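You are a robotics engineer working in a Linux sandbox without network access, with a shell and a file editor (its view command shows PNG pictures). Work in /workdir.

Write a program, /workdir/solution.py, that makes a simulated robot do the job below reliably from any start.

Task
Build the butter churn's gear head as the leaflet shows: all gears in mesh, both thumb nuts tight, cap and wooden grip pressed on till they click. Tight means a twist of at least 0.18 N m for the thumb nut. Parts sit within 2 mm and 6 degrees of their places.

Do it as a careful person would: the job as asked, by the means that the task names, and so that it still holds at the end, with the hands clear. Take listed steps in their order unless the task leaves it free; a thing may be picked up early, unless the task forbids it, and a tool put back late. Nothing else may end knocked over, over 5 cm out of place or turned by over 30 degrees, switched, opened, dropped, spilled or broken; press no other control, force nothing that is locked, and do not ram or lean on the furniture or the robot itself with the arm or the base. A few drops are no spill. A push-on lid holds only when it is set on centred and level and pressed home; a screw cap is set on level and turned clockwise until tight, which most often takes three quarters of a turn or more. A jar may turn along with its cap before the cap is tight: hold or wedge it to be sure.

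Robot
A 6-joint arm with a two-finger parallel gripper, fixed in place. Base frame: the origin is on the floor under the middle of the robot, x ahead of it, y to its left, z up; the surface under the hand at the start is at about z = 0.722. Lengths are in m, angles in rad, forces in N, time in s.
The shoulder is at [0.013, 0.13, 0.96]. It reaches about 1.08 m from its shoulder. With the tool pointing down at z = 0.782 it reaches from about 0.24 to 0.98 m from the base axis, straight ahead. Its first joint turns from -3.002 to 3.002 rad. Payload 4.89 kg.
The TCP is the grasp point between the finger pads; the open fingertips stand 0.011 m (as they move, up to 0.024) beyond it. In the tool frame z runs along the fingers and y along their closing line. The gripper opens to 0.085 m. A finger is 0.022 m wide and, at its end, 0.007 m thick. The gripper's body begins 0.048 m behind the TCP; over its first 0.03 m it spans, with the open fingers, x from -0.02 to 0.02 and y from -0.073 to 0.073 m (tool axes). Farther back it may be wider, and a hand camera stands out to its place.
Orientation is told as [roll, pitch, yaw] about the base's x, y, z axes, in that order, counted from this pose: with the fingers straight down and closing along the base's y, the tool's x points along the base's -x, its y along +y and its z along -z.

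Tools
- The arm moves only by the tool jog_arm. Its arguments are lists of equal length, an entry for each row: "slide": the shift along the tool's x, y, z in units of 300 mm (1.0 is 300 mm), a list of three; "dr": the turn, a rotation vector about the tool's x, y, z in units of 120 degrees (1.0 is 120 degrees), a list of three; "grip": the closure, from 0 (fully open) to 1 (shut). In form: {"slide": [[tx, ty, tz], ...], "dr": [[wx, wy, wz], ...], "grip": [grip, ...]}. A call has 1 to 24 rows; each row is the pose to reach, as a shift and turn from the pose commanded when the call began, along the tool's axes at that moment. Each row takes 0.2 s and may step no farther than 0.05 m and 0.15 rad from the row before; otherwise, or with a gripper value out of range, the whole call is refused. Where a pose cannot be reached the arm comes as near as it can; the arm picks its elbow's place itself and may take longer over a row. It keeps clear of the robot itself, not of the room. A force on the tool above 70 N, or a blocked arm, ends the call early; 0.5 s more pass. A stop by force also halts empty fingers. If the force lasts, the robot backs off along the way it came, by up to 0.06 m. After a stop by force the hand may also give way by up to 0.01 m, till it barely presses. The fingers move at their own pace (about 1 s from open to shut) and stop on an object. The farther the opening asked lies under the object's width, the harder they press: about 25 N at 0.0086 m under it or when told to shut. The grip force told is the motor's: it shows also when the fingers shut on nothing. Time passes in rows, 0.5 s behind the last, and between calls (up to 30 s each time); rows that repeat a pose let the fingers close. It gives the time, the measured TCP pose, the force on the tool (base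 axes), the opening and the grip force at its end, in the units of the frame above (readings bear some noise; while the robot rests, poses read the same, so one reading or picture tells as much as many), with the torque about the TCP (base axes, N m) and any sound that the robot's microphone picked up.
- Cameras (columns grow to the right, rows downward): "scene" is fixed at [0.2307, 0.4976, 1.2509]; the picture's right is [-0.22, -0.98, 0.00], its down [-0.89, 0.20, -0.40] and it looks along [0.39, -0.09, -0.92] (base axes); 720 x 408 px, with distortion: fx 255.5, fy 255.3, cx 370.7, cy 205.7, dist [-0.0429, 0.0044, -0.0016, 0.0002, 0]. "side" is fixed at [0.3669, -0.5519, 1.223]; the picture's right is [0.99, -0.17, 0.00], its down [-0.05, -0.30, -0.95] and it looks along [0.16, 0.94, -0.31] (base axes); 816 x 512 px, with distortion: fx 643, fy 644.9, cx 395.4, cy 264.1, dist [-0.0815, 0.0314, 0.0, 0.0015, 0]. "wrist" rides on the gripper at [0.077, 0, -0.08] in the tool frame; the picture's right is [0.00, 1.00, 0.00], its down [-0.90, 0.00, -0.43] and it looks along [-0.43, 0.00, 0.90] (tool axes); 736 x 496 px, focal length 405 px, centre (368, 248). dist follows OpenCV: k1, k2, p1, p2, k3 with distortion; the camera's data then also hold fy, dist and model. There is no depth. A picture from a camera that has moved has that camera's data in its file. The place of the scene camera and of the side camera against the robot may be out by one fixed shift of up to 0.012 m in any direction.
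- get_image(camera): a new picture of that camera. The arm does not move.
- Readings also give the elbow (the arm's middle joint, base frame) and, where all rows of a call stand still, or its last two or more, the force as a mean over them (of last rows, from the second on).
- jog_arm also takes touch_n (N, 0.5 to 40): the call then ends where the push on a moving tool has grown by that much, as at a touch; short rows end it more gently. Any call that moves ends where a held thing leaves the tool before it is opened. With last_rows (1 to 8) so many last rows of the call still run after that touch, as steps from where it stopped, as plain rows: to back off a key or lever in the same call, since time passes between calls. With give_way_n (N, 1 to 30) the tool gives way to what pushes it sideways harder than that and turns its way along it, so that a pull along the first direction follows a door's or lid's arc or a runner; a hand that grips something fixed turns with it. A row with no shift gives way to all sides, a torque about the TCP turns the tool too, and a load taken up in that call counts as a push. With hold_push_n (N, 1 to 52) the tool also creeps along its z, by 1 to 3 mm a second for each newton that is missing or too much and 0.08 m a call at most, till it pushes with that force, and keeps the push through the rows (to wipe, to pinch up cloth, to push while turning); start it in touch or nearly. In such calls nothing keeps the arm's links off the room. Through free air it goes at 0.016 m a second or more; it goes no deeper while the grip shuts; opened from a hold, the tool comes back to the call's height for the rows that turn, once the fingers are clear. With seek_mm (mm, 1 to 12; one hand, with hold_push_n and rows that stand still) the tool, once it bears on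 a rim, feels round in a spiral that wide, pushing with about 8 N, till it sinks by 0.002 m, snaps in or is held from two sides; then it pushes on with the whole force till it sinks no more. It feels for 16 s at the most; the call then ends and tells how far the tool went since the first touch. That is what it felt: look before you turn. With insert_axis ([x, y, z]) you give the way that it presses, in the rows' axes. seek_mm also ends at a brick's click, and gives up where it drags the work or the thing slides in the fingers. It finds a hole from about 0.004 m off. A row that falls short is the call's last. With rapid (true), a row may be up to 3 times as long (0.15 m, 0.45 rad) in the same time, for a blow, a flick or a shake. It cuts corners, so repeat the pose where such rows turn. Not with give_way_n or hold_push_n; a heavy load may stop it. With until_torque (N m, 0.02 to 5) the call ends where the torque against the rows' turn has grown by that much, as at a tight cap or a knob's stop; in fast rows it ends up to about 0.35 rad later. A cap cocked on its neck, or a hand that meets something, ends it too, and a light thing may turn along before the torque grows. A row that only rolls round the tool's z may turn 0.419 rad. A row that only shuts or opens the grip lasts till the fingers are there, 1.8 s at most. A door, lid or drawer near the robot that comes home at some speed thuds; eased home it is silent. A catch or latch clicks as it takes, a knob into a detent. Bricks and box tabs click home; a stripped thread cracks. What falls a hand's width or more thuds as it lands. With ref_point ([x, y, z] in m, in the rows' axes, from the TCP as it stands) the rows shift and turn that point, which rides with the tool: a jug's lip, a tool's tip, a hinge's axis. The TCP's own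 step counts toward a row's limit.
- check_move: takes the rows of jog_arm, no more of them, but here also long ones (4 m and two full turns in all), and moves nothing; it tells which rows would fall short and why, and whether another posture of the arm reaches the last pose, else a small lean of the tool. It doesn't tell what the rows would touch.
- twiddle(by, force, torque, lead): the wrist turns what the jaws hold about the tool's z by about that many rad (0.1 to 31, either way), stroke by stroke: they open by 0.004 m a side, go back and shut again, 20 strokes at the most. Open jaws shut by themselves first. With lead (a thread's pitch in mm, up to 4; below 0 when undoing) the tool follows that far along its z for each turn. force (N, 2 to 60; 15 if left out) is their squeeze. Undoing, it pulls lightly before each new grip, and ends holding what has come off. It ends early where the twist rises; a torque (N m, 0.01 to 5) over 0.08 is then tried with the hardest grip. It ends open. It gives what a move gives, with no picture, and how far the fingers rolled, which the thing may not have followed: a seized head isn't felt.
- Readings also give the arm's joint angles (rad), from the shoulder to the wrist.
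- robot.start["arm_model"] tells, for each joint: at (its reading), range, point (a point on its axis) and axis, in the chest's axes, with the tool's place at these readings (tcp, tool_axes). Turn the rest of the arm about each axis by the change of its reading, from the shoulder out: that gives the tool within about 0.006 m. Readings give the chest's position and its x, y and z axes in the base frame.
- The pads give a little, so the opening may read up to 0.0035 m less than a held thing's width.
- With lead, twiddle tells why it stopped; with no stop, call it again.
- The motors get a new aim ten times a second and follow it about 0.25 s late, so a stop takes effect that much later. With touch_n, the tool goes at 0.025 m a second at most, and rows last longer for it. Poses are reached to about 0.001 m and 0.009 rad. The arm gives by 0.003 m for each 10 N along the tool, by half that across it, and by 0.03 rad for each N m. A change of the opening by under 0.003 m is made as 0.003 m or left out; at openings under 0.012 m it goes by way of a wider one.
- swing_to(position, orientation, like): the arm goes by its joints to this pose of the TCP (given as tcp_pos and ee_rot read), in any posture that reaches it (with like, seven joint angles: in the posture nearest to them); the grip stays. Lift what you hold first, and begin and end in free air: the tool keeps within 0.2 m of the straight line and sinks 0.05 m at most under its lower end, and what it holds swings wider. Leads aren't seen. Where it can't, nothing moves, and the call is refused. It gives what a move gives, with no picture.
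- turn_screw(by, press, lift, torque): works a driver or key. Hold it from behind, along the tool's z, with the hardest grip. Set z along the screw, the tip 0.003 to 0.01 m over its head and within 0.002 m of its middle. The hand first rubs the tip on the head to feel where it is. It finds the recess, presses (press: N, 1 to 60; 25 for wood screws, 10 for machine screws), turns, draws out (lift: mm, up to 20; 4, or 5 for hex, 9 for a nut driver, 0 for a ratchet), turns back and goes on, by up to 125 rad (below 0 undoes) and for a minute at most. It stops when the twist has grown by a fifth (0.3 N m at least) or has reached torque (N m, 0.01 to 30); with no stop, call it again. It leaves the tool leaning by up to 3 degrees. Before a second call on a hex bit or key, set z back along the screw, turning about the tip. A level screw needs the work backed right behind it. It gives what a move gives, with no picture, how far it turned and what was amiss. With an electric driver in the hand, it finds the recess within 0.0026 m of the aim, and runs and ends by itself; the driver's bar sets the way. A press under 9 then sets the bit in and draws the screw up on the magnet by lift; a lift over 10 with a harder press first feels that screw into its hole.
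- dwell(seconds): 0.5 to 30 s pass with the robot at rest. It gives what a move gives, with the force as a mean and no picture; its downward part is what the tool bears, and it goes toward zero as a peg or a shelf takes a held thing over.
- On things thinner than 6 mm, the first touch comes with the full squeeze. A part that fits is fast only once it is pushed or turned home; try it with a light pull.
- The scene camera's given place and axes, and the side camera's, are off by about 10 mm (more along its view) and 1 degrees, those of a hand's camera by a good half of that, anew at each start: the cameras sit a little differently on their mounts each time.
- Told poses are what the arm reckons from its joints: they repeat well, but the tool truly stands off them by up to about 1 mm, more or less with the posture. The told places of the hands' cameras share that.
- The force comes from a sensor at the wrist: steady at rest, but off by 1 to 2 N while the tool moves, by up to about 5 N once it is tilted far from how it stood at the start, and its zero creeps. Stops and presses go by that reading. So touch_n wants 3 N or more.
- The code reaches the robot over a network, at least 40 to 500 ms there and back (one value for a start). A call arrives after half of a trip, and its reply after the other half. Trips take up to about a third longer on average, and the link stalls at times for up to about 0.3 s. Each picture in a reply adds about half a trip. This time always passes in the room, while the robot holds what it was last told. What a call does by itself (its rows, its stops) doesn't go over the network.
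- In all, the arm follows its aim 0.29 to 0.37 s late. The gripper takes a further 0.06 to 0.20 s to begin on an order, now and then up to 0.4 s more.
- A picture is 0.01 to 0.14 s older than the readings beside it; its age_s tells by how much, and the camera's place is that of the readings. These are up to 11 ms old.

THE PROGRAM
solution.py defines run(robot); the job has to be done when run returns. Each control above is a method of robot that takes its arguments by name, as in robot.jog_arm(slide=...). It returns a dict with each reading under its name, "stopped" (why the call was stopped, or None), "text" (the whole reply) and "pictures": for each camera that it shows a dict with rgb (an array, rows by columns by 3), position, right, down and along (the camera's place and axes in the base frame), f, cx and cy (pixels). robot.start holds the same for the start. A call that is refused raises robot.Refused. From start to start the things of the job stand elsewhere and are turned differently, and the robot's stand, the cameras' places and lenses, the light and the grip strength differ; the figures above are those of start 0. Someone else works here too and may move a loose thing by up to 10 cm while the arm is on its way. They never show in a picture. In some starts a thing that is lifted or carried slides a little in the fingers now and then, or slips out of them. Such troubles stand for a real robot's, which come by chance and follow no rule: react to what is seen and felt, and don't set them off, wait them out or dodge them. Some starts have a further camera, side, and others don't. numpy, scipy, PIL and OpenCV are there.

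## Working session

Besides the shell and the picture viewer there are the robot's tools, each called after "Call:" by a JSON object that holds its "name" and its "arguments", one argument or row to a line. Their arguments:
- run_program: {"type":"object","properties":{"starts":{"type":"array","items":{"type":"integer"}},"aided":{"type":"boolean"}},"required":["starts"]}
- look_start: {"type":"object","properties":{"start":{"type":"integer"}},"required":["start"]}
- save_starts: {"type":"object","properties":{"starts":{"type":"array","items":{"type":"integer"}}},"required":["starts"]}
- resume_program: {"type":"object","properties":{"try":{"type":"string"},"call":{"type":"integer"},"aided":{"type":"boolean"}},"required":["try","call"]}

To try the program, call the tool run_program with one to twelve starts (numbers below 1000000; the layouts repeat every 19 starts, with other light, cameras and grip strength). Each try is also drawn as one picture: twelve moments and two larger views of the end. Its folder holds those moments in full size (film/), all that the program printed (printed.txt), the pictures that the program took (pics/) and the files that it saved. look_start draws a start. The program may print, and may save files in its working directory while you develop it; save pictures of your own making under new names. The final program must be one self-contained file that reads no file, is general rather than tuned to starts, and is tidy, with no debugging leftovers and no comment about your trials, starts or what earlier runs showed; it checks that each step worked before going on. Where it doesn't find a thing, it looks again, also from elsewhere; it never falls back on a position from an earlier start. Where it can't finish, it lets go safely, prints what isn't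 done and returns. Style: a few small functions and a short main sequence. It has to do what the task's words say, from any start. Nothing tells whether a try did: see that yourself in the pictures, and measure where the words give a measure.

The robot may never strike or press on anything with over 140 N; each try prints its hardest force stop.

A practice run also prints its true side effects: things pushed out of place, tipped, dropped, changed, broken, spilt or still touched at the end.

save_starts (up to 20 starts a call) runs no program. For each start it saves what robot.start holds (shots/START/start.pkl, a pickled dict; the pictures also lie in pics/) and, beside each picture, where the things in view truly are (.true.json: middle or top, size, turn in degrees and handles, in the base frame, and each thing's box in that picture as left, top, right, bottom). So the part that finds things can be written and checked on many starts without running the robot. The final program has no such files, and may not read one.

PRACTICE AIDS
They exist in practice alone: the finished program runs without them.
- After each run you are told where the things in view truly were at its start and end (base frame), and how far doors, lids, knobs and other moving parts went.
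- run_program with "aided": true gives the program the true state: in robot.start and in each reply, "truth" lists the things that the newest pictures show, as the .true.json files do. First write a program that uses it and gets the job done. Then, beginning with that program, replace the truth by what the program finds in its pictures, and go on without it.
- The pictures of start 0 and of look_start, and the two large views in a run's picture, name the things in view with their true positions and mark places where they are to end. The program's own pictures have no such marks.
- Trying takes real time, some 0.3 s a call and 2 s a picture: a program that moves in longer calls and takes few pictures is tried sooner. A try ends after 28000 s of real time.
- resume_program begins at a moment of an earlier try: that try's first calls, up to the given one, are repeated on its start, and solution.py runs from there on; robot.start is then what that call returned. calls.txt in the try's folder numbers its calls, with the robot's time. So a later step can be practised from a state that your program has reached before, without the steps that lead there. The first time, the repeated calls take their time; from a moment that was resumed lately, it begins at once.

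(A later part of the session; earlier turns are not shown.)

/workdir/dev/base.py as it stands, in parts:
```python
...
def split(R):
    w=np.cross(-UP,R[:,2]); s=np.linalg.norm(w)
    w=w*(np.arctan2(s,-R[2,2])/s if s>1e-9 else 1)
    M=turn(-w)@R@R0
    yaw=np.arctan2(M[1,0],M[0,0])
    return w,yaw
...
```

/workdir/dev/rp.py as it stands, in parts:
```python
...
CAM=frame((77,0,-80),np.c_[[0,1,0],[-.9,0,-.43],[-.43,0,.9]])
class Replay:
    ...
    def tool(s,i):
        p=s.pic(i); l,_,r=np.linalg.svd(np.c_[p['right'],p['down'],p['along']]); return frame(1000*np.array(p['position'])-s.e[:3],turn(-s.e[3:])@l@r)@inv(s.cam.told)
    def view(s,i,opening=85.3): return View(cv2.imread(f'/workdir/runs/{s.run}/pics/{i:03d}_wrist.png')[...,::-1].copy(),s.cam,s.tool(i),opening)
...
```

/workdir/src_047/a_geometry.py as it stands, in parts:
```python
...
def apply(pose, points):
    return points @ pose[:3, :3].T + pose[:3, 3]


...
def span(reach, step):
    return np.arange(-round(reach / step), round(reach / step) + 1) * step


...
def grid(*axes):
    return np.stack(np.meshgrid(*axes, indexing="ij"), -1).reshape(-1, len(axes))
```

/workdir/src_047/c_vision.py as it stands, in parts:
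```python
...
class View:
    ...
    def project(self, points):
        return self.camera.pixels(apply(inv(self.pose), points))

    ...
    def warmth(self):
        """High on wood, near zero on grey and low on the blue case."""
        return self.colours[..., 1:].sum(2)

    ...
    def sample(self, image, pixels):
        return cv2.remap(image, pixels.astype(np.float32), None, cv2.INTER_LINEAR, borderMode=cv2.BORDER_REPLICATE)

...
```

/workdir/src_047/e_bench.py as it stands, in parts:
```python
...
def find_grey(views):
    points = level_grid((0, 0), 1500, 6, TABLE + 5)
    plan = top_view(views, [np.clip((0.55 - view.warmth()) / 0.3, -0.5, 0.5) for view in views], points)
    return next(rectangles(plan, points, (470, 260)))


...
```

View /workdir/pics/t.png

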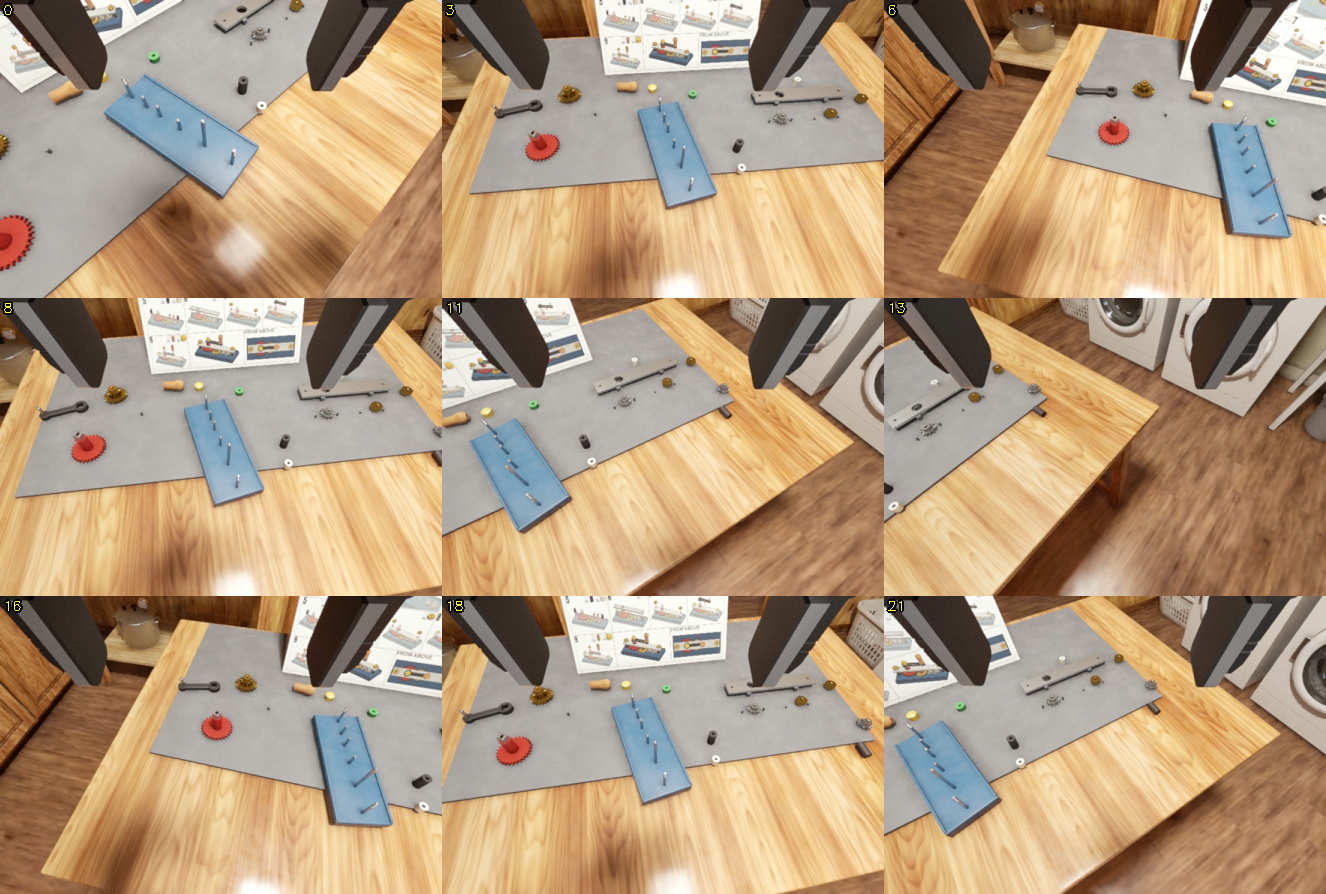

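```bash
cd /workdir; cat src/e_bench.py; cat dev/rp.py; ls runs/047_start1019 runs/047_start1019/pics
```

```text
# ---------------------------------------------------------------- the bench

class Bench:
    """What is known of the board, the case and the loose parts, and safe ways of moving among them."""

    def __init__(self, arm):
        self.arm, self.board, self.case, self.grey = arm, None, None, np.full(3, 128.0)
        self.parts, self.fitted = [], {}    # the fitted parts by their steps; their poses count from the case
        self.held = None
        self.detours = cycle((0, 0.5, -0.5))
        self.detour = next(self.detours)    # turns the viewpoints, so that a second look is from elsewhere

    def rebuild(self):
        """Makes the fitted parts a part of the case's shape."""
        for (step, grip), crank in product(self.fitted.items(), self.fitted.values()):
            if step.kind is GRIP and step.fastened and crank.kind is CRANK:
                grip.pose = crank.pose @ GRIP_ON_CRANK
        self.case.kind = Kind(CASE.name, Group([Thing(CASE, np.eye(4)), *self.fitted.values()]))

    def note_seated(self, step):
        """Puts the step's part exactly on its seat, so that errors of measuring do not add up."""
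        seat, part = step.seat(self), self.fitted[step]
        if step.kind is not CRANK:
            part.pose = seat @ spin(between(seat, part.pose)[5])
        self.rebuild()

    def all_parts(self):
        return self.parts + [part.moved(self.case.pose) for part in self.fitted.values()]

    def loose(self, kind):
        return [part for part in self.parts if part.kind is kind]

    def missing(self):
        """The kinds of the parts whose whereabouts are not known."""
        return list((Counter(KIT) - Counter(part.kind for part in self.all_parts())).elements())

    @property
    def leaflet(self):
        return Thing(LEAFLET, self.board.pose @ LEAFLET_ON_BOARD)

    def floor(self, points):
        """The height of the table, the board or the case at each point, or of a fitted part under it."""
        height, fitted = np.full(points.shape[:-1], TABLE), self.all_parts()[len(self.parts):]
        for thing in self.board, self.case, *fitted:
            local = apply(inv(thing.pose), points)
            for top, over in thing.kind.shape.tops(local):
                over &= (local[..., 2] > top - 6) | (thing not in fitted)
                height = np.maximum(height, over * (points[..., 2] - local[..., 2] + top))
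        return height

    def settle(self, thing):
        """Lowers or lifts the thing till it rests on the floor."""
        skin = apply(thing.pose, thing.kind.shape.skin)
        thing.pose = frame(Z * (self.floor(skin) - skin[:, 2]).max()) @ thing.pose
        return thing

    def buries(self, thing):
        """Whether the thing would lie well inside the table, the board or the case."""
        skin = apply(thing.pose, thing.kind.shape.skin)
        gaps = [body.kind.shape.distance(apply(inv(body.pose), skin)) for body in (self.board, self.case)]
        return np.min([*gaps, skin[:, 2] - TABLE]) < -3

    def scene(self, without=None):
        """Everything that the hand must keep clear of."""
        parts = [part for part in self.all_parts() if not (without and part.kind is without.kind and part.overlaps(without))]
        return Group([self.board, self.leaflet, *([Thing(CASE, self.case.pose)] if self.case else []), *parts])

    def space(self, points, without=None):
        """How far each point is, seen from above, from anything that stands higher than the board."""
        taken = self.scene(without).skin
        return cdist(points[:, :2], taken[taken[:, 2] > self.board.pose[2, 3] + 14, :2]).min(1)

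    def room(self, tools, scene):
        """The clearance of the hand as it is now, with what it holds, at each of these poses."""
        room = clearances(tools, hand_shape(round(self.arm.opening)), scene)
        for k, tool in enumerate(tools if self.held else ()):
            room[k] = min(room[k], self.held.kind.shape.distance(apply(inv(tool @ self.held.pose), scene.skin)).min())
        return room

    def travel(self, goal):
        """Goes to the goal by the lowest way that is clear, and well above anything loose."""
        start, scene = self.arm.aim, self.scene()
        low, at_ends = max(start[2, 3], goal[2, 3]), self.room([start, goal], scene)
        if np.linalg.norm((goal - start)[:2, 3]) > 50:
            hanging = start[2, 3] - apply(start @ self.held.pose, self.held.kind.shape.skin)[:, 2].min() if self.held else 70
            low = max(low, TABLE + 78 + max(26, hanging))
        for height in np.arange(low, max(low, 1080) + 1, 25):
            stops = [start, raised(start, height), raised(goal, height), goal]
            path = np.array(sum((self.arm.path(a, b, 15) for a, b in zip(stops, stops[1:])), []))
            margins = at_ends - 1.5 + 0.15 * cdist(path[:, :2, 3], [start[:2, 3], goal[:2, 3]])
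            if (self.room(path, scene) >= np.minimum(margins.min(1), 14)).all():
                return self.arm.go(*stops[1:])
        raise Trouble("there is no clear way")

    def prepare(self, view):
        """Hides the leaflet's drawings from searches and takes the board's colour as the view's grey."""
        pixels = view.ignore(self.leaflet).project(apply(self.board.pose, grid(span(460, 8), span(250, 8), [9])))[None]
        colours = view.sample(view.rgb, pixels)[view.sample(view.ignored, pixels) == 0]
        if len(colours) > 40:
            self.grey = np.median(colours[np.ptp(colours, axis=1) < 0.35 * colours.max(1) + 1], axis=0)
        view.grey = self.grey
        return view.ignore(self.held) if self.held else view

    def look(self):
        return self.prepare(self.arm.look())

    def look_at(self, target, distance, yaw=0.0, pitch=0.0, aside=0.0):
        """Looks at the target from about that distance; at yaw zero the camera is on the robot's side."""
        heading, scene = heading_of(target) + self.detour, self.scene()
        options = grid(span(1.5, 0.3), span(0.6, 0.15), np.arange(0, 200, 40))
        for more_yaw, more_pitch, farther in sorted(options, key=lambda option: abs(option) @ (1, 2.1, 0.01)):
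            tool = self.arm.viewpoint(target, heading + yaw + more_yaw, pitch + more_pitch, distance + farther) @ frame(aside * Y)
            ceiling = 590 + np.hypot(*tool[:2, 3])    # above it, the arm would lean back into the robot's body
            if TABLE + 95 < tool[2, 3] < ceiling and self.room([tool], scene)[0] > 18:
                self.travel(tool)
                return self.look()
        raise Trouble("there is no place to look from")


def clearances(tools, hand, scene):
    """How far the hand and the wrist stay from the scene at each pose; below zero out of reach."""
    corners = np.array([apply(tool, hand.corners) for tool in tools])
    room = np.minimum(scene.distance(corners), corners[..., 2] - TABLE).min(1)
    for k in np.flatnonzero(room > 0):
        if not reachable(tools[k]):
            room[k] = -1
            continue
        local, joints = apply(inv(tools[k]), scene.skin), posture(tools[k])[2]
        near = local[(local[:, 2] < 50) & (abs(local[:, :2]) < 130).all(1)]
        wrist = min(joints[:, 2].min() - TABLE - 20, cdist(joints, scene.skin).min()) - 62
        room[k] = min(room[k], wrist, hand.distance(near).min(initial=25))
    return room


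def overlook(arm, heading):
    arm.move(raised(arm.aim, 1130), spin(np.clip(heading, -1.8, 1.8)) @ frame((540, 0, 1130), tool_axes(0, -0.15)))
    return arm.look()


def find_grey(views):
    points = level_grid((0, 0), 1500, 6, TABLE + 5)
    plan = top_view(views, [np.clip((0.55 - view.warmth()) / 0.3, -0.5, 0.5) for view in views], points)
    return next(rectangles(plan, points, (470, 260)))


def find_board(bench):
    """Looks round from high up for the grey board on the wooden table."""
    start, views = heading_of(bench.arm.pose[:3, 3]), []
    bench.arm.set_opening(WIDE_OPEN)
    for change in (0, -0.8, 0.8, -1.6, 1.6):
        views.append(overlook(bench.arm, start + change))
        fit, pose = find_grey(views)
        if fit > 0.15:
            views += [overlook(bench.arm, heading_of(pose[:3, 3]) + side) for side in (0.4, 0, -0.4)]
            fit, pose = find_grey(views)
        if fit > 0.42:
            bench.board = Thing(BOARD, frame(-5 * Z) @ pose @ spin(np.pi * (pose[:2, 1] @ pose[:2, 3] < 0)))
            refine([bench.board], views, [LEVEL * 8], (8, 5, 3, 2))
            return [bench.prepare(view) for view in views]
    raise Trouble("the work board is not in sight")


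def find_blue(views, centre, reach, step):
    """The case's pose from its blue plate alone; its two ends are not told apart."""
    points = level_grid(centre, reach, step, TABLE + 9 + PLATE)
    plan = top_view(views, [np.clip((-0.1 - view.warmth()) / 0.2, 0, 1) for view in views], points)
    fit, pose = next(rectangles(plan, points, (125, 52)))
    if fit < 0.25:
        raise Trouble("the case is not in sight")
    return frame(-PLATE * Z) @ pose


def match_each(case, views, turns):
    """Copies of the case, each matched to one view alone, and their mean support."""
    copies = [Thing(case.kind, case.pose) for _ in views]
    scores = [slide(copy, [view], grid(span(12, 0.75), span(12, 0.75), [0]), turns) for copy, view in zip(copies, views)]
    for copy, view in zip(copies, views):
        refine([copy], [view], [[2, 2, 2, 0.02, 0.02, 0.02]], (2, 1.5))
    return np.mean(scores), copies


def reconcile(case, copies, pads, views):
    """Moves the case and the camera so that they agree with what each single view showed."""
    camera, marks = views[0].camera, np.array([(x, 0, z) for x, top in PIN_TOPS.items() for z in (PLATE, top)])
    camera_pose, case_pose, pad_marks = camera.pose, case.pose, pads.kind.shape.points[::8]

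    def pixels(poses, pad_pose):
        return np.vstack([views[0].project(apply(views[0].tool @ pad_pose, pad_marks)),
                          *(view.project(apply(pose, marks)) for pose, view in zip(poses, views))])

    def misfit(step):
        camera.pose, case.pose = nudge(camera_pose, step[:6]), nudge(case_pose, step[6:])
        return np.r_[(pixels([case.pose] * len(views), np.eye(4)) - seen).ravel(), 30 * step[3:6]]

    seen = pixels([copy.pose for copy in copies], pads.pose)
    misfit(least_squares(misfit, np.zeros(12), loss="soft_l1", x_scale=[1, 1, 1, 0.01, 0.01, 0.01] * 2).x)
    pads.pose = np.eye(4)


def calibrate(case, views):
    """Finds the camera's true place on the hand, and the case, from the finger pads and the case's pins."""
    camera, pads = views[0].camera, Thing(Kind("pads", pad_shape(views[0].opening)), np.eye(4), True)
    sight = unit(11 * X + 5 * Z - camera.pose[:3, 3])
    slide(pads, views[::2], grid(span(14, 0.6), span(14, 0.6), span(24, 3)) @ [Y, np.cross(Y, sight), sight])
    refine([pads], views, [[3] * 3 + [1e-4] * 3])
    camera.pose, pads.pose = inv(pads.pose) @ camera.pose, np.eye(4)
    plate, turns = find_blue(views, case.middle, 180, 2), [spin(yaw) for yaw in span(0.03, 0.015)]
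    ends = [match_each(Thing(CASE, plate @ spin(end)), views, turns) for end in (0, np.pi)]
    copies = max(ends, key=lambda end: end[0])[1]
    case.pose = copies[0].pose
    reconcile(case, copies, pads, views)
    refine([case, pads], views, [[5, 5, 5, 0.02, 0.02, 0.03], [0.4] * 3 + [0.002] * 3], (3, 2, 2, 1.5, 1.5),
           camera_doubt=[6, 6, 6, 0.01, 0.01, 0.01])
    return np.median([support(case, [view]) for view in views])


def find_case(bench, views):
    """Finds the case and walks round it, till the camera is calibrated on it."""
    stations = np.array([(-2.0, 0.2, 240, 30), (-1.1, -0.25, 300, -30), (-0.2, 0.25, 220, 0),
                         (0.7, -0.3, 300, 40), (1.6, 0.1, 250, -40), (2.3, 0.25, 330, 0)])
    for _ in range(3):
        with suppress(Trouble):
            bench.case = Thing(CASE, find_blue(views, bench.board.middle, 600, 4))
            bench.arm.set_opening(60)
            close = [bench.look_at(apply(bench.case.pose, np.array([x, 0, 45])), distance, yaw, pitch)
                     for yaw, pitch, distance, x in stations]
            if calibrate(bench.case, close) > 0.4:
                return
        bench.arm.camera.pose, bench.detour = bench.arm.camera.told, next(bench.detours)
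        views = [bench.prepare(overlook(bench.arm, heading_of(bench.board.middle) + side)) for side in (0.3, -0.3)]
    raise Trouble("the case and its pins cannot be made out")


def search_case(case, guesses, views, others):
    """Of the case as it is and the best matches near the guessed poses, the one that the views back best."""
    trials = [Thing(case.kind, pose) for pose in guesses]
    for trial in trials:
        slide(trial, views, grid(span(12, 1), span(12, 1), span(2, 2)), [spin(yaw) for yaw in span(0.06, 0.015)], others)
        refine([trial], views, [[2, 2, 2, 0.01, 0.01, 0.02]], (2, 1.5, 1.5), others)
    return max([case, *trials], key=lambda trial: support(trial, views, others=others)[0] + 0.03 * (trial is case))


def refind_case(bench):
    """Looks from high up for the case, which may have been moved."""
    others = [bench.held] if bench.held else []
    views = two_views(bench, bench.case.middle, 400, aside=170 * len(others))
    plate = find_blue(views, bench.case.middle, 260, 2)
    plate = plate @ spin(np.pi * (plate[:3, 0] @ bench.case.pose[:3, 0] < 0))
    bench.case = search_case(bench.case, [bench.case.pose, plate], views, others)


def measure_case(bench, views, others):
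    """Follows the case, which creeps as it is worked on. Returns False if too little of it is in sight."""
    seen = Thing(bench.case.kind, bench.case.pose)
    if sum(len(view.edges(seen, others)[0]) for view in views) < max(110, 0.06 * len(seen.kind.shape.points)):
        return False
    refine([seen], views, [[1, 1, 0.5, 0.003, 0.003, 0.005]], (3, 2, 1.5, 1.5), others)
    if support(seen, views, others=others) < 0.4:
        seen = search_case(seen, [bench.case.pose], views, others)
    if support(seen, views, others=others) < 0.22:
        raise Trouble("the case is not where it was")
    bench.case = seen
    return True


def survey(bench):
    """Pictures of the whole front of the board, where the parts lie."""
    bench.arm.set_opening(WIDE_OPEN)
    spots = [(x, -255, 9) for x in span(450, 150)] + [(-x, -50, 9) for x in span(400, 200)]
    views = [bench.look_at(spot, 310, 0, -0.1) for spot in apply(bench.board.pose, np.array(spots) - 120 * bench.detour * Y)]
    slide(bench.board, views, grid(span(16, 1), span(16, 1), [0]), [spin(angle) for angle in span(0.02, 0.005)])
    refine([bench.board], views, [LEVEL * 2], (2, 1.5))
    return views


def two_views(bench, point, distance=200, pitch=-0.2, aside=0.0):
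    """Pictures of the point from the left and from the right."""
    side = np.sign(wrap(lean_and_yaw(bench.arm.aim)[1] - heading_of(point))) or 1
    return [bench.look_at(point, distance, 0.8 * way, pitch, aside * way) for way in (side, -side)]


"""views from an unaided run's own pictures"""
from lib import *
import json,re
CAM=frame((77,0,-80),np.c_[[0,1,0],[-.9,0,-.43],[-.43,0,.9]])
class Replay:
    def __init__(s,run,told=None,e=np.zeros(6)):
        s.e=e
        s.run=run; s.ids=sorted(int(re.findall(r'(\d+)_wrist',f)[0]) for f in glob.glob(f'/workdir/runs/{run}/pics/*_wrist.png'))
        told=shots_told() if told is None else told; p=s.pic(s.ids[0]); s.cam=Camera.__new__(Camera); s.cam.pose=s.cam.told=told; s.cam.focal,s.cam.centre=p['f'],np.array([p['cx'],p['cy']])
    def pic(s,i): return json.load(open(f'/workdir/runs/{s.run}/pics/{i:03d}_wrist.json'))
    def tool(s,i):
        p=s.pic(i); l,_,r=np.linalg.svd(np.c_[p['right'],p['down'],p['along']]); return frame(1000*np.array(p['position'])-s.e[:3],turn(-s.e[3:])@l@r)@inv(s.cam.told)
    def view(s,i,opening=85.3): return View(cv2.imread(f'/workdir/runs/{s.run}/pics/{i:03d}_wrist.png')[...,::-1].copy(),s.cam,s.tool(i),opening)
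    def bench(s):
        arm=Arm.__new__(Arm); arm.camera=s.cam; arm.opening=85; b=Bench(arm)
        n=next(k for k,i in enumerate(s.ids) if k>0 and abs(s.tool(i)[2,3]-1130)>8); V=[s.view(i) for i in s.ids[1:n]]
        fit,pose=find_grey(V); b.board=Thing(BOARD,frame(-5*Z)@pose@spin(np.pi*(pose[:2,1]@pose[:2,3]<0))); refine([b.board],V,[LEVEL*8],(8,5,3,2)); V=[b.prepare(v) for v in V]
        b.case=Thing(CASE,find_blue(V,b.board.middle,600,4)); print('cal',calibrate(b.case,[b.prepare(s.view(i,60)) for i in s.ids[n:n+6]]),between(s.cam.told,s.cam.pose)*[1,1,1,57,57,57]); return b
def shots_told(): return pickle.load(open(sorted(glob.glob('/workdir/runs/039*/state_*.pkl'))[0],'rb'))['told']
def fit_up_to(b,kind):
    for st,_ in leaflet_steps():
        if st.kind is kind: b.rebuild(); return st
        b.fitted[st]=Thing(st.kind,st.seat(b))
runs/047_start1019:
calls.txt
film
film.png
pics
printed.txt
solution.py

runs/047_start1019/pics:
000_scene.json
000_scene.png
000_side.json
000_side.png
000_wrist.json
000_wrist.png
003_wrist.json
003_wrist.png
006_wrist.json
006_wrist.png
008_wrist.json
008_wrist.png
011_wrist.json
011_wrist.png
013_wrist.json
013_wrist.png
016_wrist.json
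016_wrist.png
018_wrist.json
018_wrist.png
021_wrist.json
021_wrist.png
023_wrist.json
023_wrist.png
026_wrist.json
026_wrist.png
029_wrist.json
029_wrist.png
031_wrist.json
031_wrist.png
034_wrist.json
034_wrist.png
038_wrist.json
038_wrist.png
040_wrist.json
040_wrist.png
043_wrist.json
043_wrist.png
045_wrist.json
045_wrist.png
048_wrist.json
048_wrist.png
050_wrist.json
050_wrist.png
053_wrist.json
053_wrist.png
```

```bash
cd /workdir; cat src/c_vision.py
```

```text
# ---------------------------------------------------------------- pictures

class Camera:
    """The hand camera: its lens and its pose in the tool's frame."""

    def __init__(self, picture, tool):
        left, _, right = np.linalg.svd(np.c_[picture["right"], picture["down"], picture["along"]])
        self.pose = self.told = inv(tool) @ frame(1000 * np.array(picture["position"]), left @ right)
        self.focal, self.centre = picture["f"], np.array([picture["cx"], picture["cy"]])

    def pixels(self, points):
        return points[..., :2] / np.maximum(points[..., 2:], 1) * self.focal + self.centre


class View:
    """A picture from the hand camera, prepared for finding edges."""

    def __init__(self, rgb, camera, tool, opening):
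        self.rgb, self.camera, self.tool, self.opening = rgb, camera, tool, opening
        r, g, b = np.moveaxis(rgb.astype(np.float32), 2, 0)
        self.tones = cv2.GaussianBlur(np.dstack([(r + g + b) / 3, 0.8 * (r - g), 0.4 * (r + g) - 0.8 * b]), (0, 0), 0.7)
        gx, gy = (cv2.Sobel(self.tones, -1, k, 1 - k, scale=1 / 8) for k in (1, 0))
        xx, yy, xy = (gx * gx).sum(2), (gy * gy).sum(2), (gx * gy).sum(2)
        weight = 1 / (xx + yy + (0.03 * (self.tones[..., 0] + 30)) ** 2)
        self.grain = cv2.GaussianBlur(np.dstack([(xx - yy) * weight, 2 * xy * weight]), (0, 0), 0.6)
        self.energy = (xx + yy) * weight
        self.covered = np.pad(np.zeros(np.subtract(r.shape, 6), np.uint8), 3, constant_values=1)
        for corners in hand_shape(round(opening)).corners.reshape(-1, 8, 3)[:9]:
            self.covered |= self.mask(apply(tool, corners))
        self.ignored, self.grey = self.covered, np.full(3, 128.0)

    @property
    def pose(self):
        return self.tool @ self.camera.pose

    def mask(self, corners):
        """The pixels that a convex body takes up."""
        seen, mask = apply(inv(self.pose), corners), np.zeros(self.rgb.shape[:2], np.uint8)
        if (seen[:, 2] > 20).any():
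            hull = cv2.convexHull(self.camera.pixels(seen[seen[:, 2] > 20]).round().astype(np.int32))
            cv2.polylines(cv2.fillConvexPoly(mask, hull, 1), [hull], True, 1, 3)
        return mask

    def ignore(self, thing):
        """Keeps the thing's pixels out of searches for other things."""
        self.ignored = self.ignored | self.mask(apply(thing.pose_at(self.tool), thing.kind.shape.skin))
        return self

    def project(self, points):
        return self.camera.pixels(apply(inv(self.pose), points))

    def shows(self, pixels):
        return self.sample(self.covered, pixels.reshape(1, -1, 2))[0] == 0

    @cached_property
    def colours(self):
        """Logarithms of lightness, of red over green and of green over blue, all zero for the view's grey."""
        logs = np.log((self.rgb + 4.0) / (self.grey + 4))
        return (logs @ np.array([[1 / 3, 1, 0], [1 / 3, -1, 1], [1 / 3, 0, -1]])).astype(np.float32)

    def warmth(self):
        """High on wood, near zero on grey and low on the blue case."""
        return self.colours[..., 1:].sum(2)

    def busyness(self):
        """High where edges of all directions meet, as on teeth and holes."""
        blurred = cv2.GaussianBlur(np.dstack([self.energy, self.grain]), (0, 0), 6)
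        return blurred[..., 0] - np.hypot(blurred[..., 1], blurred[..., 2])

    def sample(self, image, pixels):
        return cv2.remap(image, pixels.astype(np.float32), None, cv2.INTER_LINEAR, borderMode=cv2.BORDER_REPLICATE)

    def edges(self, thing, others=()):
        """The thing's edge points that this view shows, with their pixels and normals."""
        pose, shape = thing.pose_at(self.tool), thing.kind.shape
        to_camera = inv(self.pose) @ pose
        eye = inv(to_camera)[:3, 3]
        points, tangents = shape.outline(eye)
        seen = apply(to_camera, points)
        pixels = self.camera.pixels(seen)
        way = self.camera.pixels(seen + 0.05 * tangents @ to_camera[:3, :3].T) - pixels
        keep = np.linalg.norm(way, axis=1) * seen[:, 2] > 0.0125 * self.camera.focal
        keep = np.flatnonzero(keep & (self.shows(pixels) | (thing.kind.name == "pads")))
        keep = keep[~shape.hides(points[keep], eye)]
        for other in others:
            to_other = inv(other.pose_at(self.tool)) @ pose
            keep = keep[~other.kind.shape.hides(apply(to_other, points[keep]), apply(to_other, eye), 0.5)]
        return points[keep], pixels[keep], unit(way[keep, ::-1] * (-1, 1))

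    def nearest_edge(self, pixels, normals, reach):
        """Offset along each normal of the likeliest edge in the picture, and its strength."""
        steps = span(np.ceil(reach) + 1.5, 0.5)
        line = pixels[:, None] + normals[:, None] * steps[:, None]
        tones = sum(self.sample(self.tones, line + k * normals[:, None, ::-1] * (1, -1)) for k in (-1.2, 0, 1.2)) / 3
        slope = np.linalg.norm(tones[:, 2:] - tones[:, :-2], axis=2)
        before, here, after = slope[:, :-2], slope[:, 1:-1], slope[:, 2:]
        strength = here / (here + 0.05 * (tones[:, 2:-2, 0] + 30)) * ((here >= before) & (here > after))
        best = np.arange(len(pixels)), np.argmax(strength * np.exp(-0.5 * (steps[2:-2] / reach) ** 2), axis=1)
        fine = (before - after)[best] / ((before - 2 * here + after)[best] - 1e-6)
        return steps[2:-2][best[1]] + 0.25 * np.clip(fine, -1, 1), strength[best]

    def pulls(self, thing, reach, others):
        """For each edge point: how it moves with the thing and with the camera, its offset and strength."""
        points, pixels, normals = self.edges(thing, others)
        if not len(points):
            return np.zeros((0, 14))
        to_camera = inv(self.pose) @ thing.pose_at(self.tool)
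        seen = apply(to_camera, points)
        rate = np.c_[normals, -(normals * seen[:, :2]).sum(1) / seen[:, 2]] * self.camera.focal / seen[:, 2:]
        own = rate @ to_camera[:3, :3]
        return np.column_stack([own, np.cross(points, own), -rate, -np.cross(seen, rate),
                                *self.nearest_edge(pixels, normals, reach)])


def level_grid(centre, reach, step, height):
    axis = span(reach, step)
    return (grid(axis, axis, [height]) + (*centre[:2], 0)).reshape(len(axis), -1, 3)


def top_view(views, images, points):
    """The mean of the views' images at the given points; zero where no view shows them."""
    total = count = 0
    for view, image in zip(views, images):
        pixels = view.project(points)
        shown = view.sample(view.ignored, pixels) == 0
        total, count = total + view.sample(image, pixels).T * shown.T, count + shown.T
    return (total / np.maximum(count, 1)).T.astype(np.float32)


def rectangles(plan, points, half, yaws=span(np.pi / 2, 0.025)):
    """Yields the rectangles within which the plan is higher than round them, with that contrast, best first."""
    step = points[0, 1, 1] - points[0, 0, 1]
    cells, best, best_yaw = span(np.hypot(*half) + 5 * step, step), np.full(plan.shape, -1.0), np.zeros(plan.shape)
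    for yaw in yaws:
        gap = (abs(grid(cells, cells) @ turn(Z * yaw)[:2, :2]) - half).max(1).reshape(len(cells), -1)
        inside, outside = abs(gap + 2.5 * step) <= 2.5 * step, abs(gap - 2.5 * step) < 2.5 * step
        score = cv2.filter2D(plan, -1, inside / inside.sum() - outside / outside.sum(), borderType=cv2.BORDER_CONSTANT)
        best_yaw[score > best], best = yaw, np.maximum(best, score)
    while True:
        peak = np.unravel_index(best.argmax(), best.shape)
        yield best[peak], frame(points[peak], turn(Z * best_yaw[peak]))
        best[np.linalg.norm(points - points[peak], axis=2) < max(16, 0.3 * half[0])] = -1


def support(thing, views, shifts=np.zeros((1, 3)), others=()):
    """How well the pictures' edges back the thing's outline after each shift (in its parent's axes)."""
    total, count = np.zeros(len(shifts)), 0
    for view in views:
        points, _, normals = view.edges(thing, others)
        if not len(points):
            continue
        doubled = (normals @ (1, 1j)) ** 2
        rarity = 1 / (3.2 + 4 * (doubled * doubled.mean().conj()).real + (doubled ** 2 * (doubled ** 2).mean().conj()).real)
        doubled *= rarity / rarity.mean()    # all directions count alike, so that one long edge proves little
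        to_camera, count = inv(view.camera.pose if thing.held else view.pose), count + len(points)
        for k in range(0, len(shifts), 2000):
            seen = apply(to_camera @ thing.pose, points) + (shifts[k:k + 2000] @ to_camera[:3, :3].T)[:, None]
            grain = view.sample(view.grain, view.camera.pixels(seen.astype(np.float32)))
            total[k:k + 2000] += grain[..., 0] @ doubled.real + grain[..., 1] @ doubled.imag
    return total / max(count, 30, 0.1 * len(views) * len(thing.kind.shape.points))


def refine(things, views, doubts, reaches=(4, 3, 2, 1.5, 1.5), others=(), camera_doubt=None, priors=None):
    """Moves the things, and with camera_doubt the camera too, till their outlines lie on the pictures' edges."""
    camera, priors = views[0].camera, priors or [thing.pose for thing in things]
    stiffness = np.concatenate([*doubts, camera_doubt or [1e-6] * 6]) ** -2.0
    for reach in reaches:
        pulls = [np.vstack([view.pulls(thing, reach, others) for view in views]) for thing in things]
        table = np.vstack(pulls)
        rates = np.c_[block_diag(*(p[:, :6] for p in pulls)), table[:, 6:12]]
        drift = [between(prior, thing.pose) for prior, thing in zip(priors, things)]
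        drift = np.concatenate([*drift, between(camera.told, camera.pose) * bool(camera_doubt)])
        step = np.zeros(len(drift))
        for _ in range(4):
            weight = (table[:, 13] / (1 + ((table[:, 12] - rates @ step) / (0.3 * reach)) ** 2)) ** 2
            step = np.linalg.solve(rates.T @ (rates * weight[:, None]) + np.diag(stiffness),
                                   rates.T @ (weight * table[:, 12]) - stiffness * drift)
        for thing, part in zip(things, step.reshape(-1, 6)):
            thing.pose = nudge(thing.pose, part)
        if camera_doubt:
            camera.pose = nudge(camera.pose, step[-6:])


def slide(thing, views, shifts, turns=(np.eye(4),), others=()):
    """Moves the thing to the best backed of the given shifts and turns, and returns that support."""
    trials = [Thing(thing.kind, thing.pose @ change, thing.held) for change in turns]
    scores = np.array([support(trial, views, shifts, others) for trial in trials])
    best_turn, best_shift = np.unravel_index(scores.argmax(), scores.shape)
    thing.pose = frame(shifts[best_shift]) @ trials[best_turn].pose
    return scores.max()
```

```bash
cd /workdir; cat > dev/p1.py <<'EOF'
from rp import *
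import sys
for run in sorted(glob.glob('/workdir/runs/04[017]_start*')):
    run=run.split('/')[-1]
    R=Replay(run,told=CAM)
    n=next((k for k,i in enumerate(R.ids) if k>0 and abs(R.tool(i)[2,3]-1130)>8),len(R.ids)); V=[R.view(i) for i in R.ids[1:n]][:5]
    f1=find_grey(V[:1])[0]
    fit,pose=find_grey(V)
    # inside / outside warmth
    ins=[];out=[];ci=[];co=[]
    for v in V:
        for pts,L,C in ((grid(span(440,10),span(230,10),[0]),ins,ci),(np.r_[grid(span(440,10),[-290,-300,290,300],[0]),grid([-500,-510,500,510],span(230,10),[0])],out,co)):
            px=v.project(apply(pose,pts))[None]; ok=v.sample(v.ignored,px)==0
            L+=list(v.sample(v.warmth(),px)[ok]); C+=list(v.sample(v.rgb,px)[ok])
    print(run,n,'fit1 %.2f fit %.2f'%(f1,fit),'in',np.percentile(ins,[10,50,90]).round(2),'out',np.percentile(out,[10,50,90]).round(2),np.median(ci,0),np.median(co,0))
EOF
./py dev/p1.py
```

```text
040_start1007 5 fit1 0.48 fit 0.68 in [0.13 0.26 0.32] out [0.13 0.94 1.21] [135. 117. 104.] [208. 144.  79.]
040_start1008 5 fit1 0.41 fit 0.68 in [0.08 0.23 0.3 ] out [0.05 0.92 1.21] [131. 115. 104.] [183. 132.  72.]
040_start1009 5 fit1 0.41 fit 0.69 in [-0.41  0.04  0.15] out [-0.03  0.76  1.11] [97. 92. 93.] [154. 116.  68.]
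040_start1010 5 fit1 0.31 fit 0.69 in [-0.24  0.26  0.35] out [0.09 0.88 1.14] [158. 138. 122.] [223. 166.  91.]
040_start1011 5 fit1 0.46 fit 0.71 in [-0.39  0.18  0.24] out [0.03 0.97 1.27] [117. 106.  99.] [183. 125.  66.]
040_start1012 5 fit1 0.32 fit 0.63 in [-0.39  0.1   0.14] out [0.02 0.79 1.02] [138. 128. 126.] [195. 153.  93.]
041_start1013 5 fit1 0.45 fit 0.71 in [-0.28  0.16  0.21] out [0.11 0.77 1.08] [151. 138. 129.] [208. 158.  95.]
041_start1014 9 fit1 0.29 fit 0.36 in [0.12 0.23 0.3 ] out [0.62 0.9  1.11] [142. 124. 112.] [210.  151.5  84. ]
041_start1015 5 fit1 0.41 fit 0.64 in [-0.04  0.36  0.44] out [0.19 1.1  1.42] [120.  99.  82.] [185. 121.  60.]
041_start1016 5 fit1 0.40 fit 0.66 in [-0.38  0.15  0.21] out [0.06 0.92 1.22] [125. 113. 109.] [186. 131.  72.]
041_start1017 5 fit1 0.42 fit 0.70 in [-0.46  0.09  0.15] out [-0.02  0.8   1.05] [124. 116. 113.] [185. 140.  83.]
041_start1018 5 fit1 0.37 fit 0.68 in [0.03 0.17 0.28] out [0.05 0.83 1.18] [120. 107. 101.] [182. 132.  77.]
047_start1019 21 fit1 0.33 fit 0.36 in [-0.05  0.06  0.13] out [0.03 0.61 0.9 ] [163. 157. 153.] [224. 174. 118.]
047_start1020 5 fit1 0.46 fit 0.66 in [-0.3   0.07  0.12] out [0.02 0.71 0.95] [148. 143. 139.] [204. 166. 105.]
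047_start1021 5 fit1 0.43 fit 0.66 in [-0.28  0.2   0.24] out [0.11 0.87 1.18] [157. 143. 130.] [223. 164.  92.]
047_start1022 5 fit1 0.41 fit 0.70 in [0.07 0.19 0.24] out [0.13 0.94 1.2 ] [121. 106. 100.] [177. 122.  67.]
047_start1023 5 fit1 0.22 fit 0.69 in [-0.2   0.17  0.22] out [0.07 0.8  1.07] [170. 152. 144.] [234. 177. 105.]
047_start1024 13 fit1 0.26 fit 0.26 in [0.07 0.15 0.59] out [0.1  0.81 1.09] [157. 148. 134.] [116.   76.5  47. ]
```

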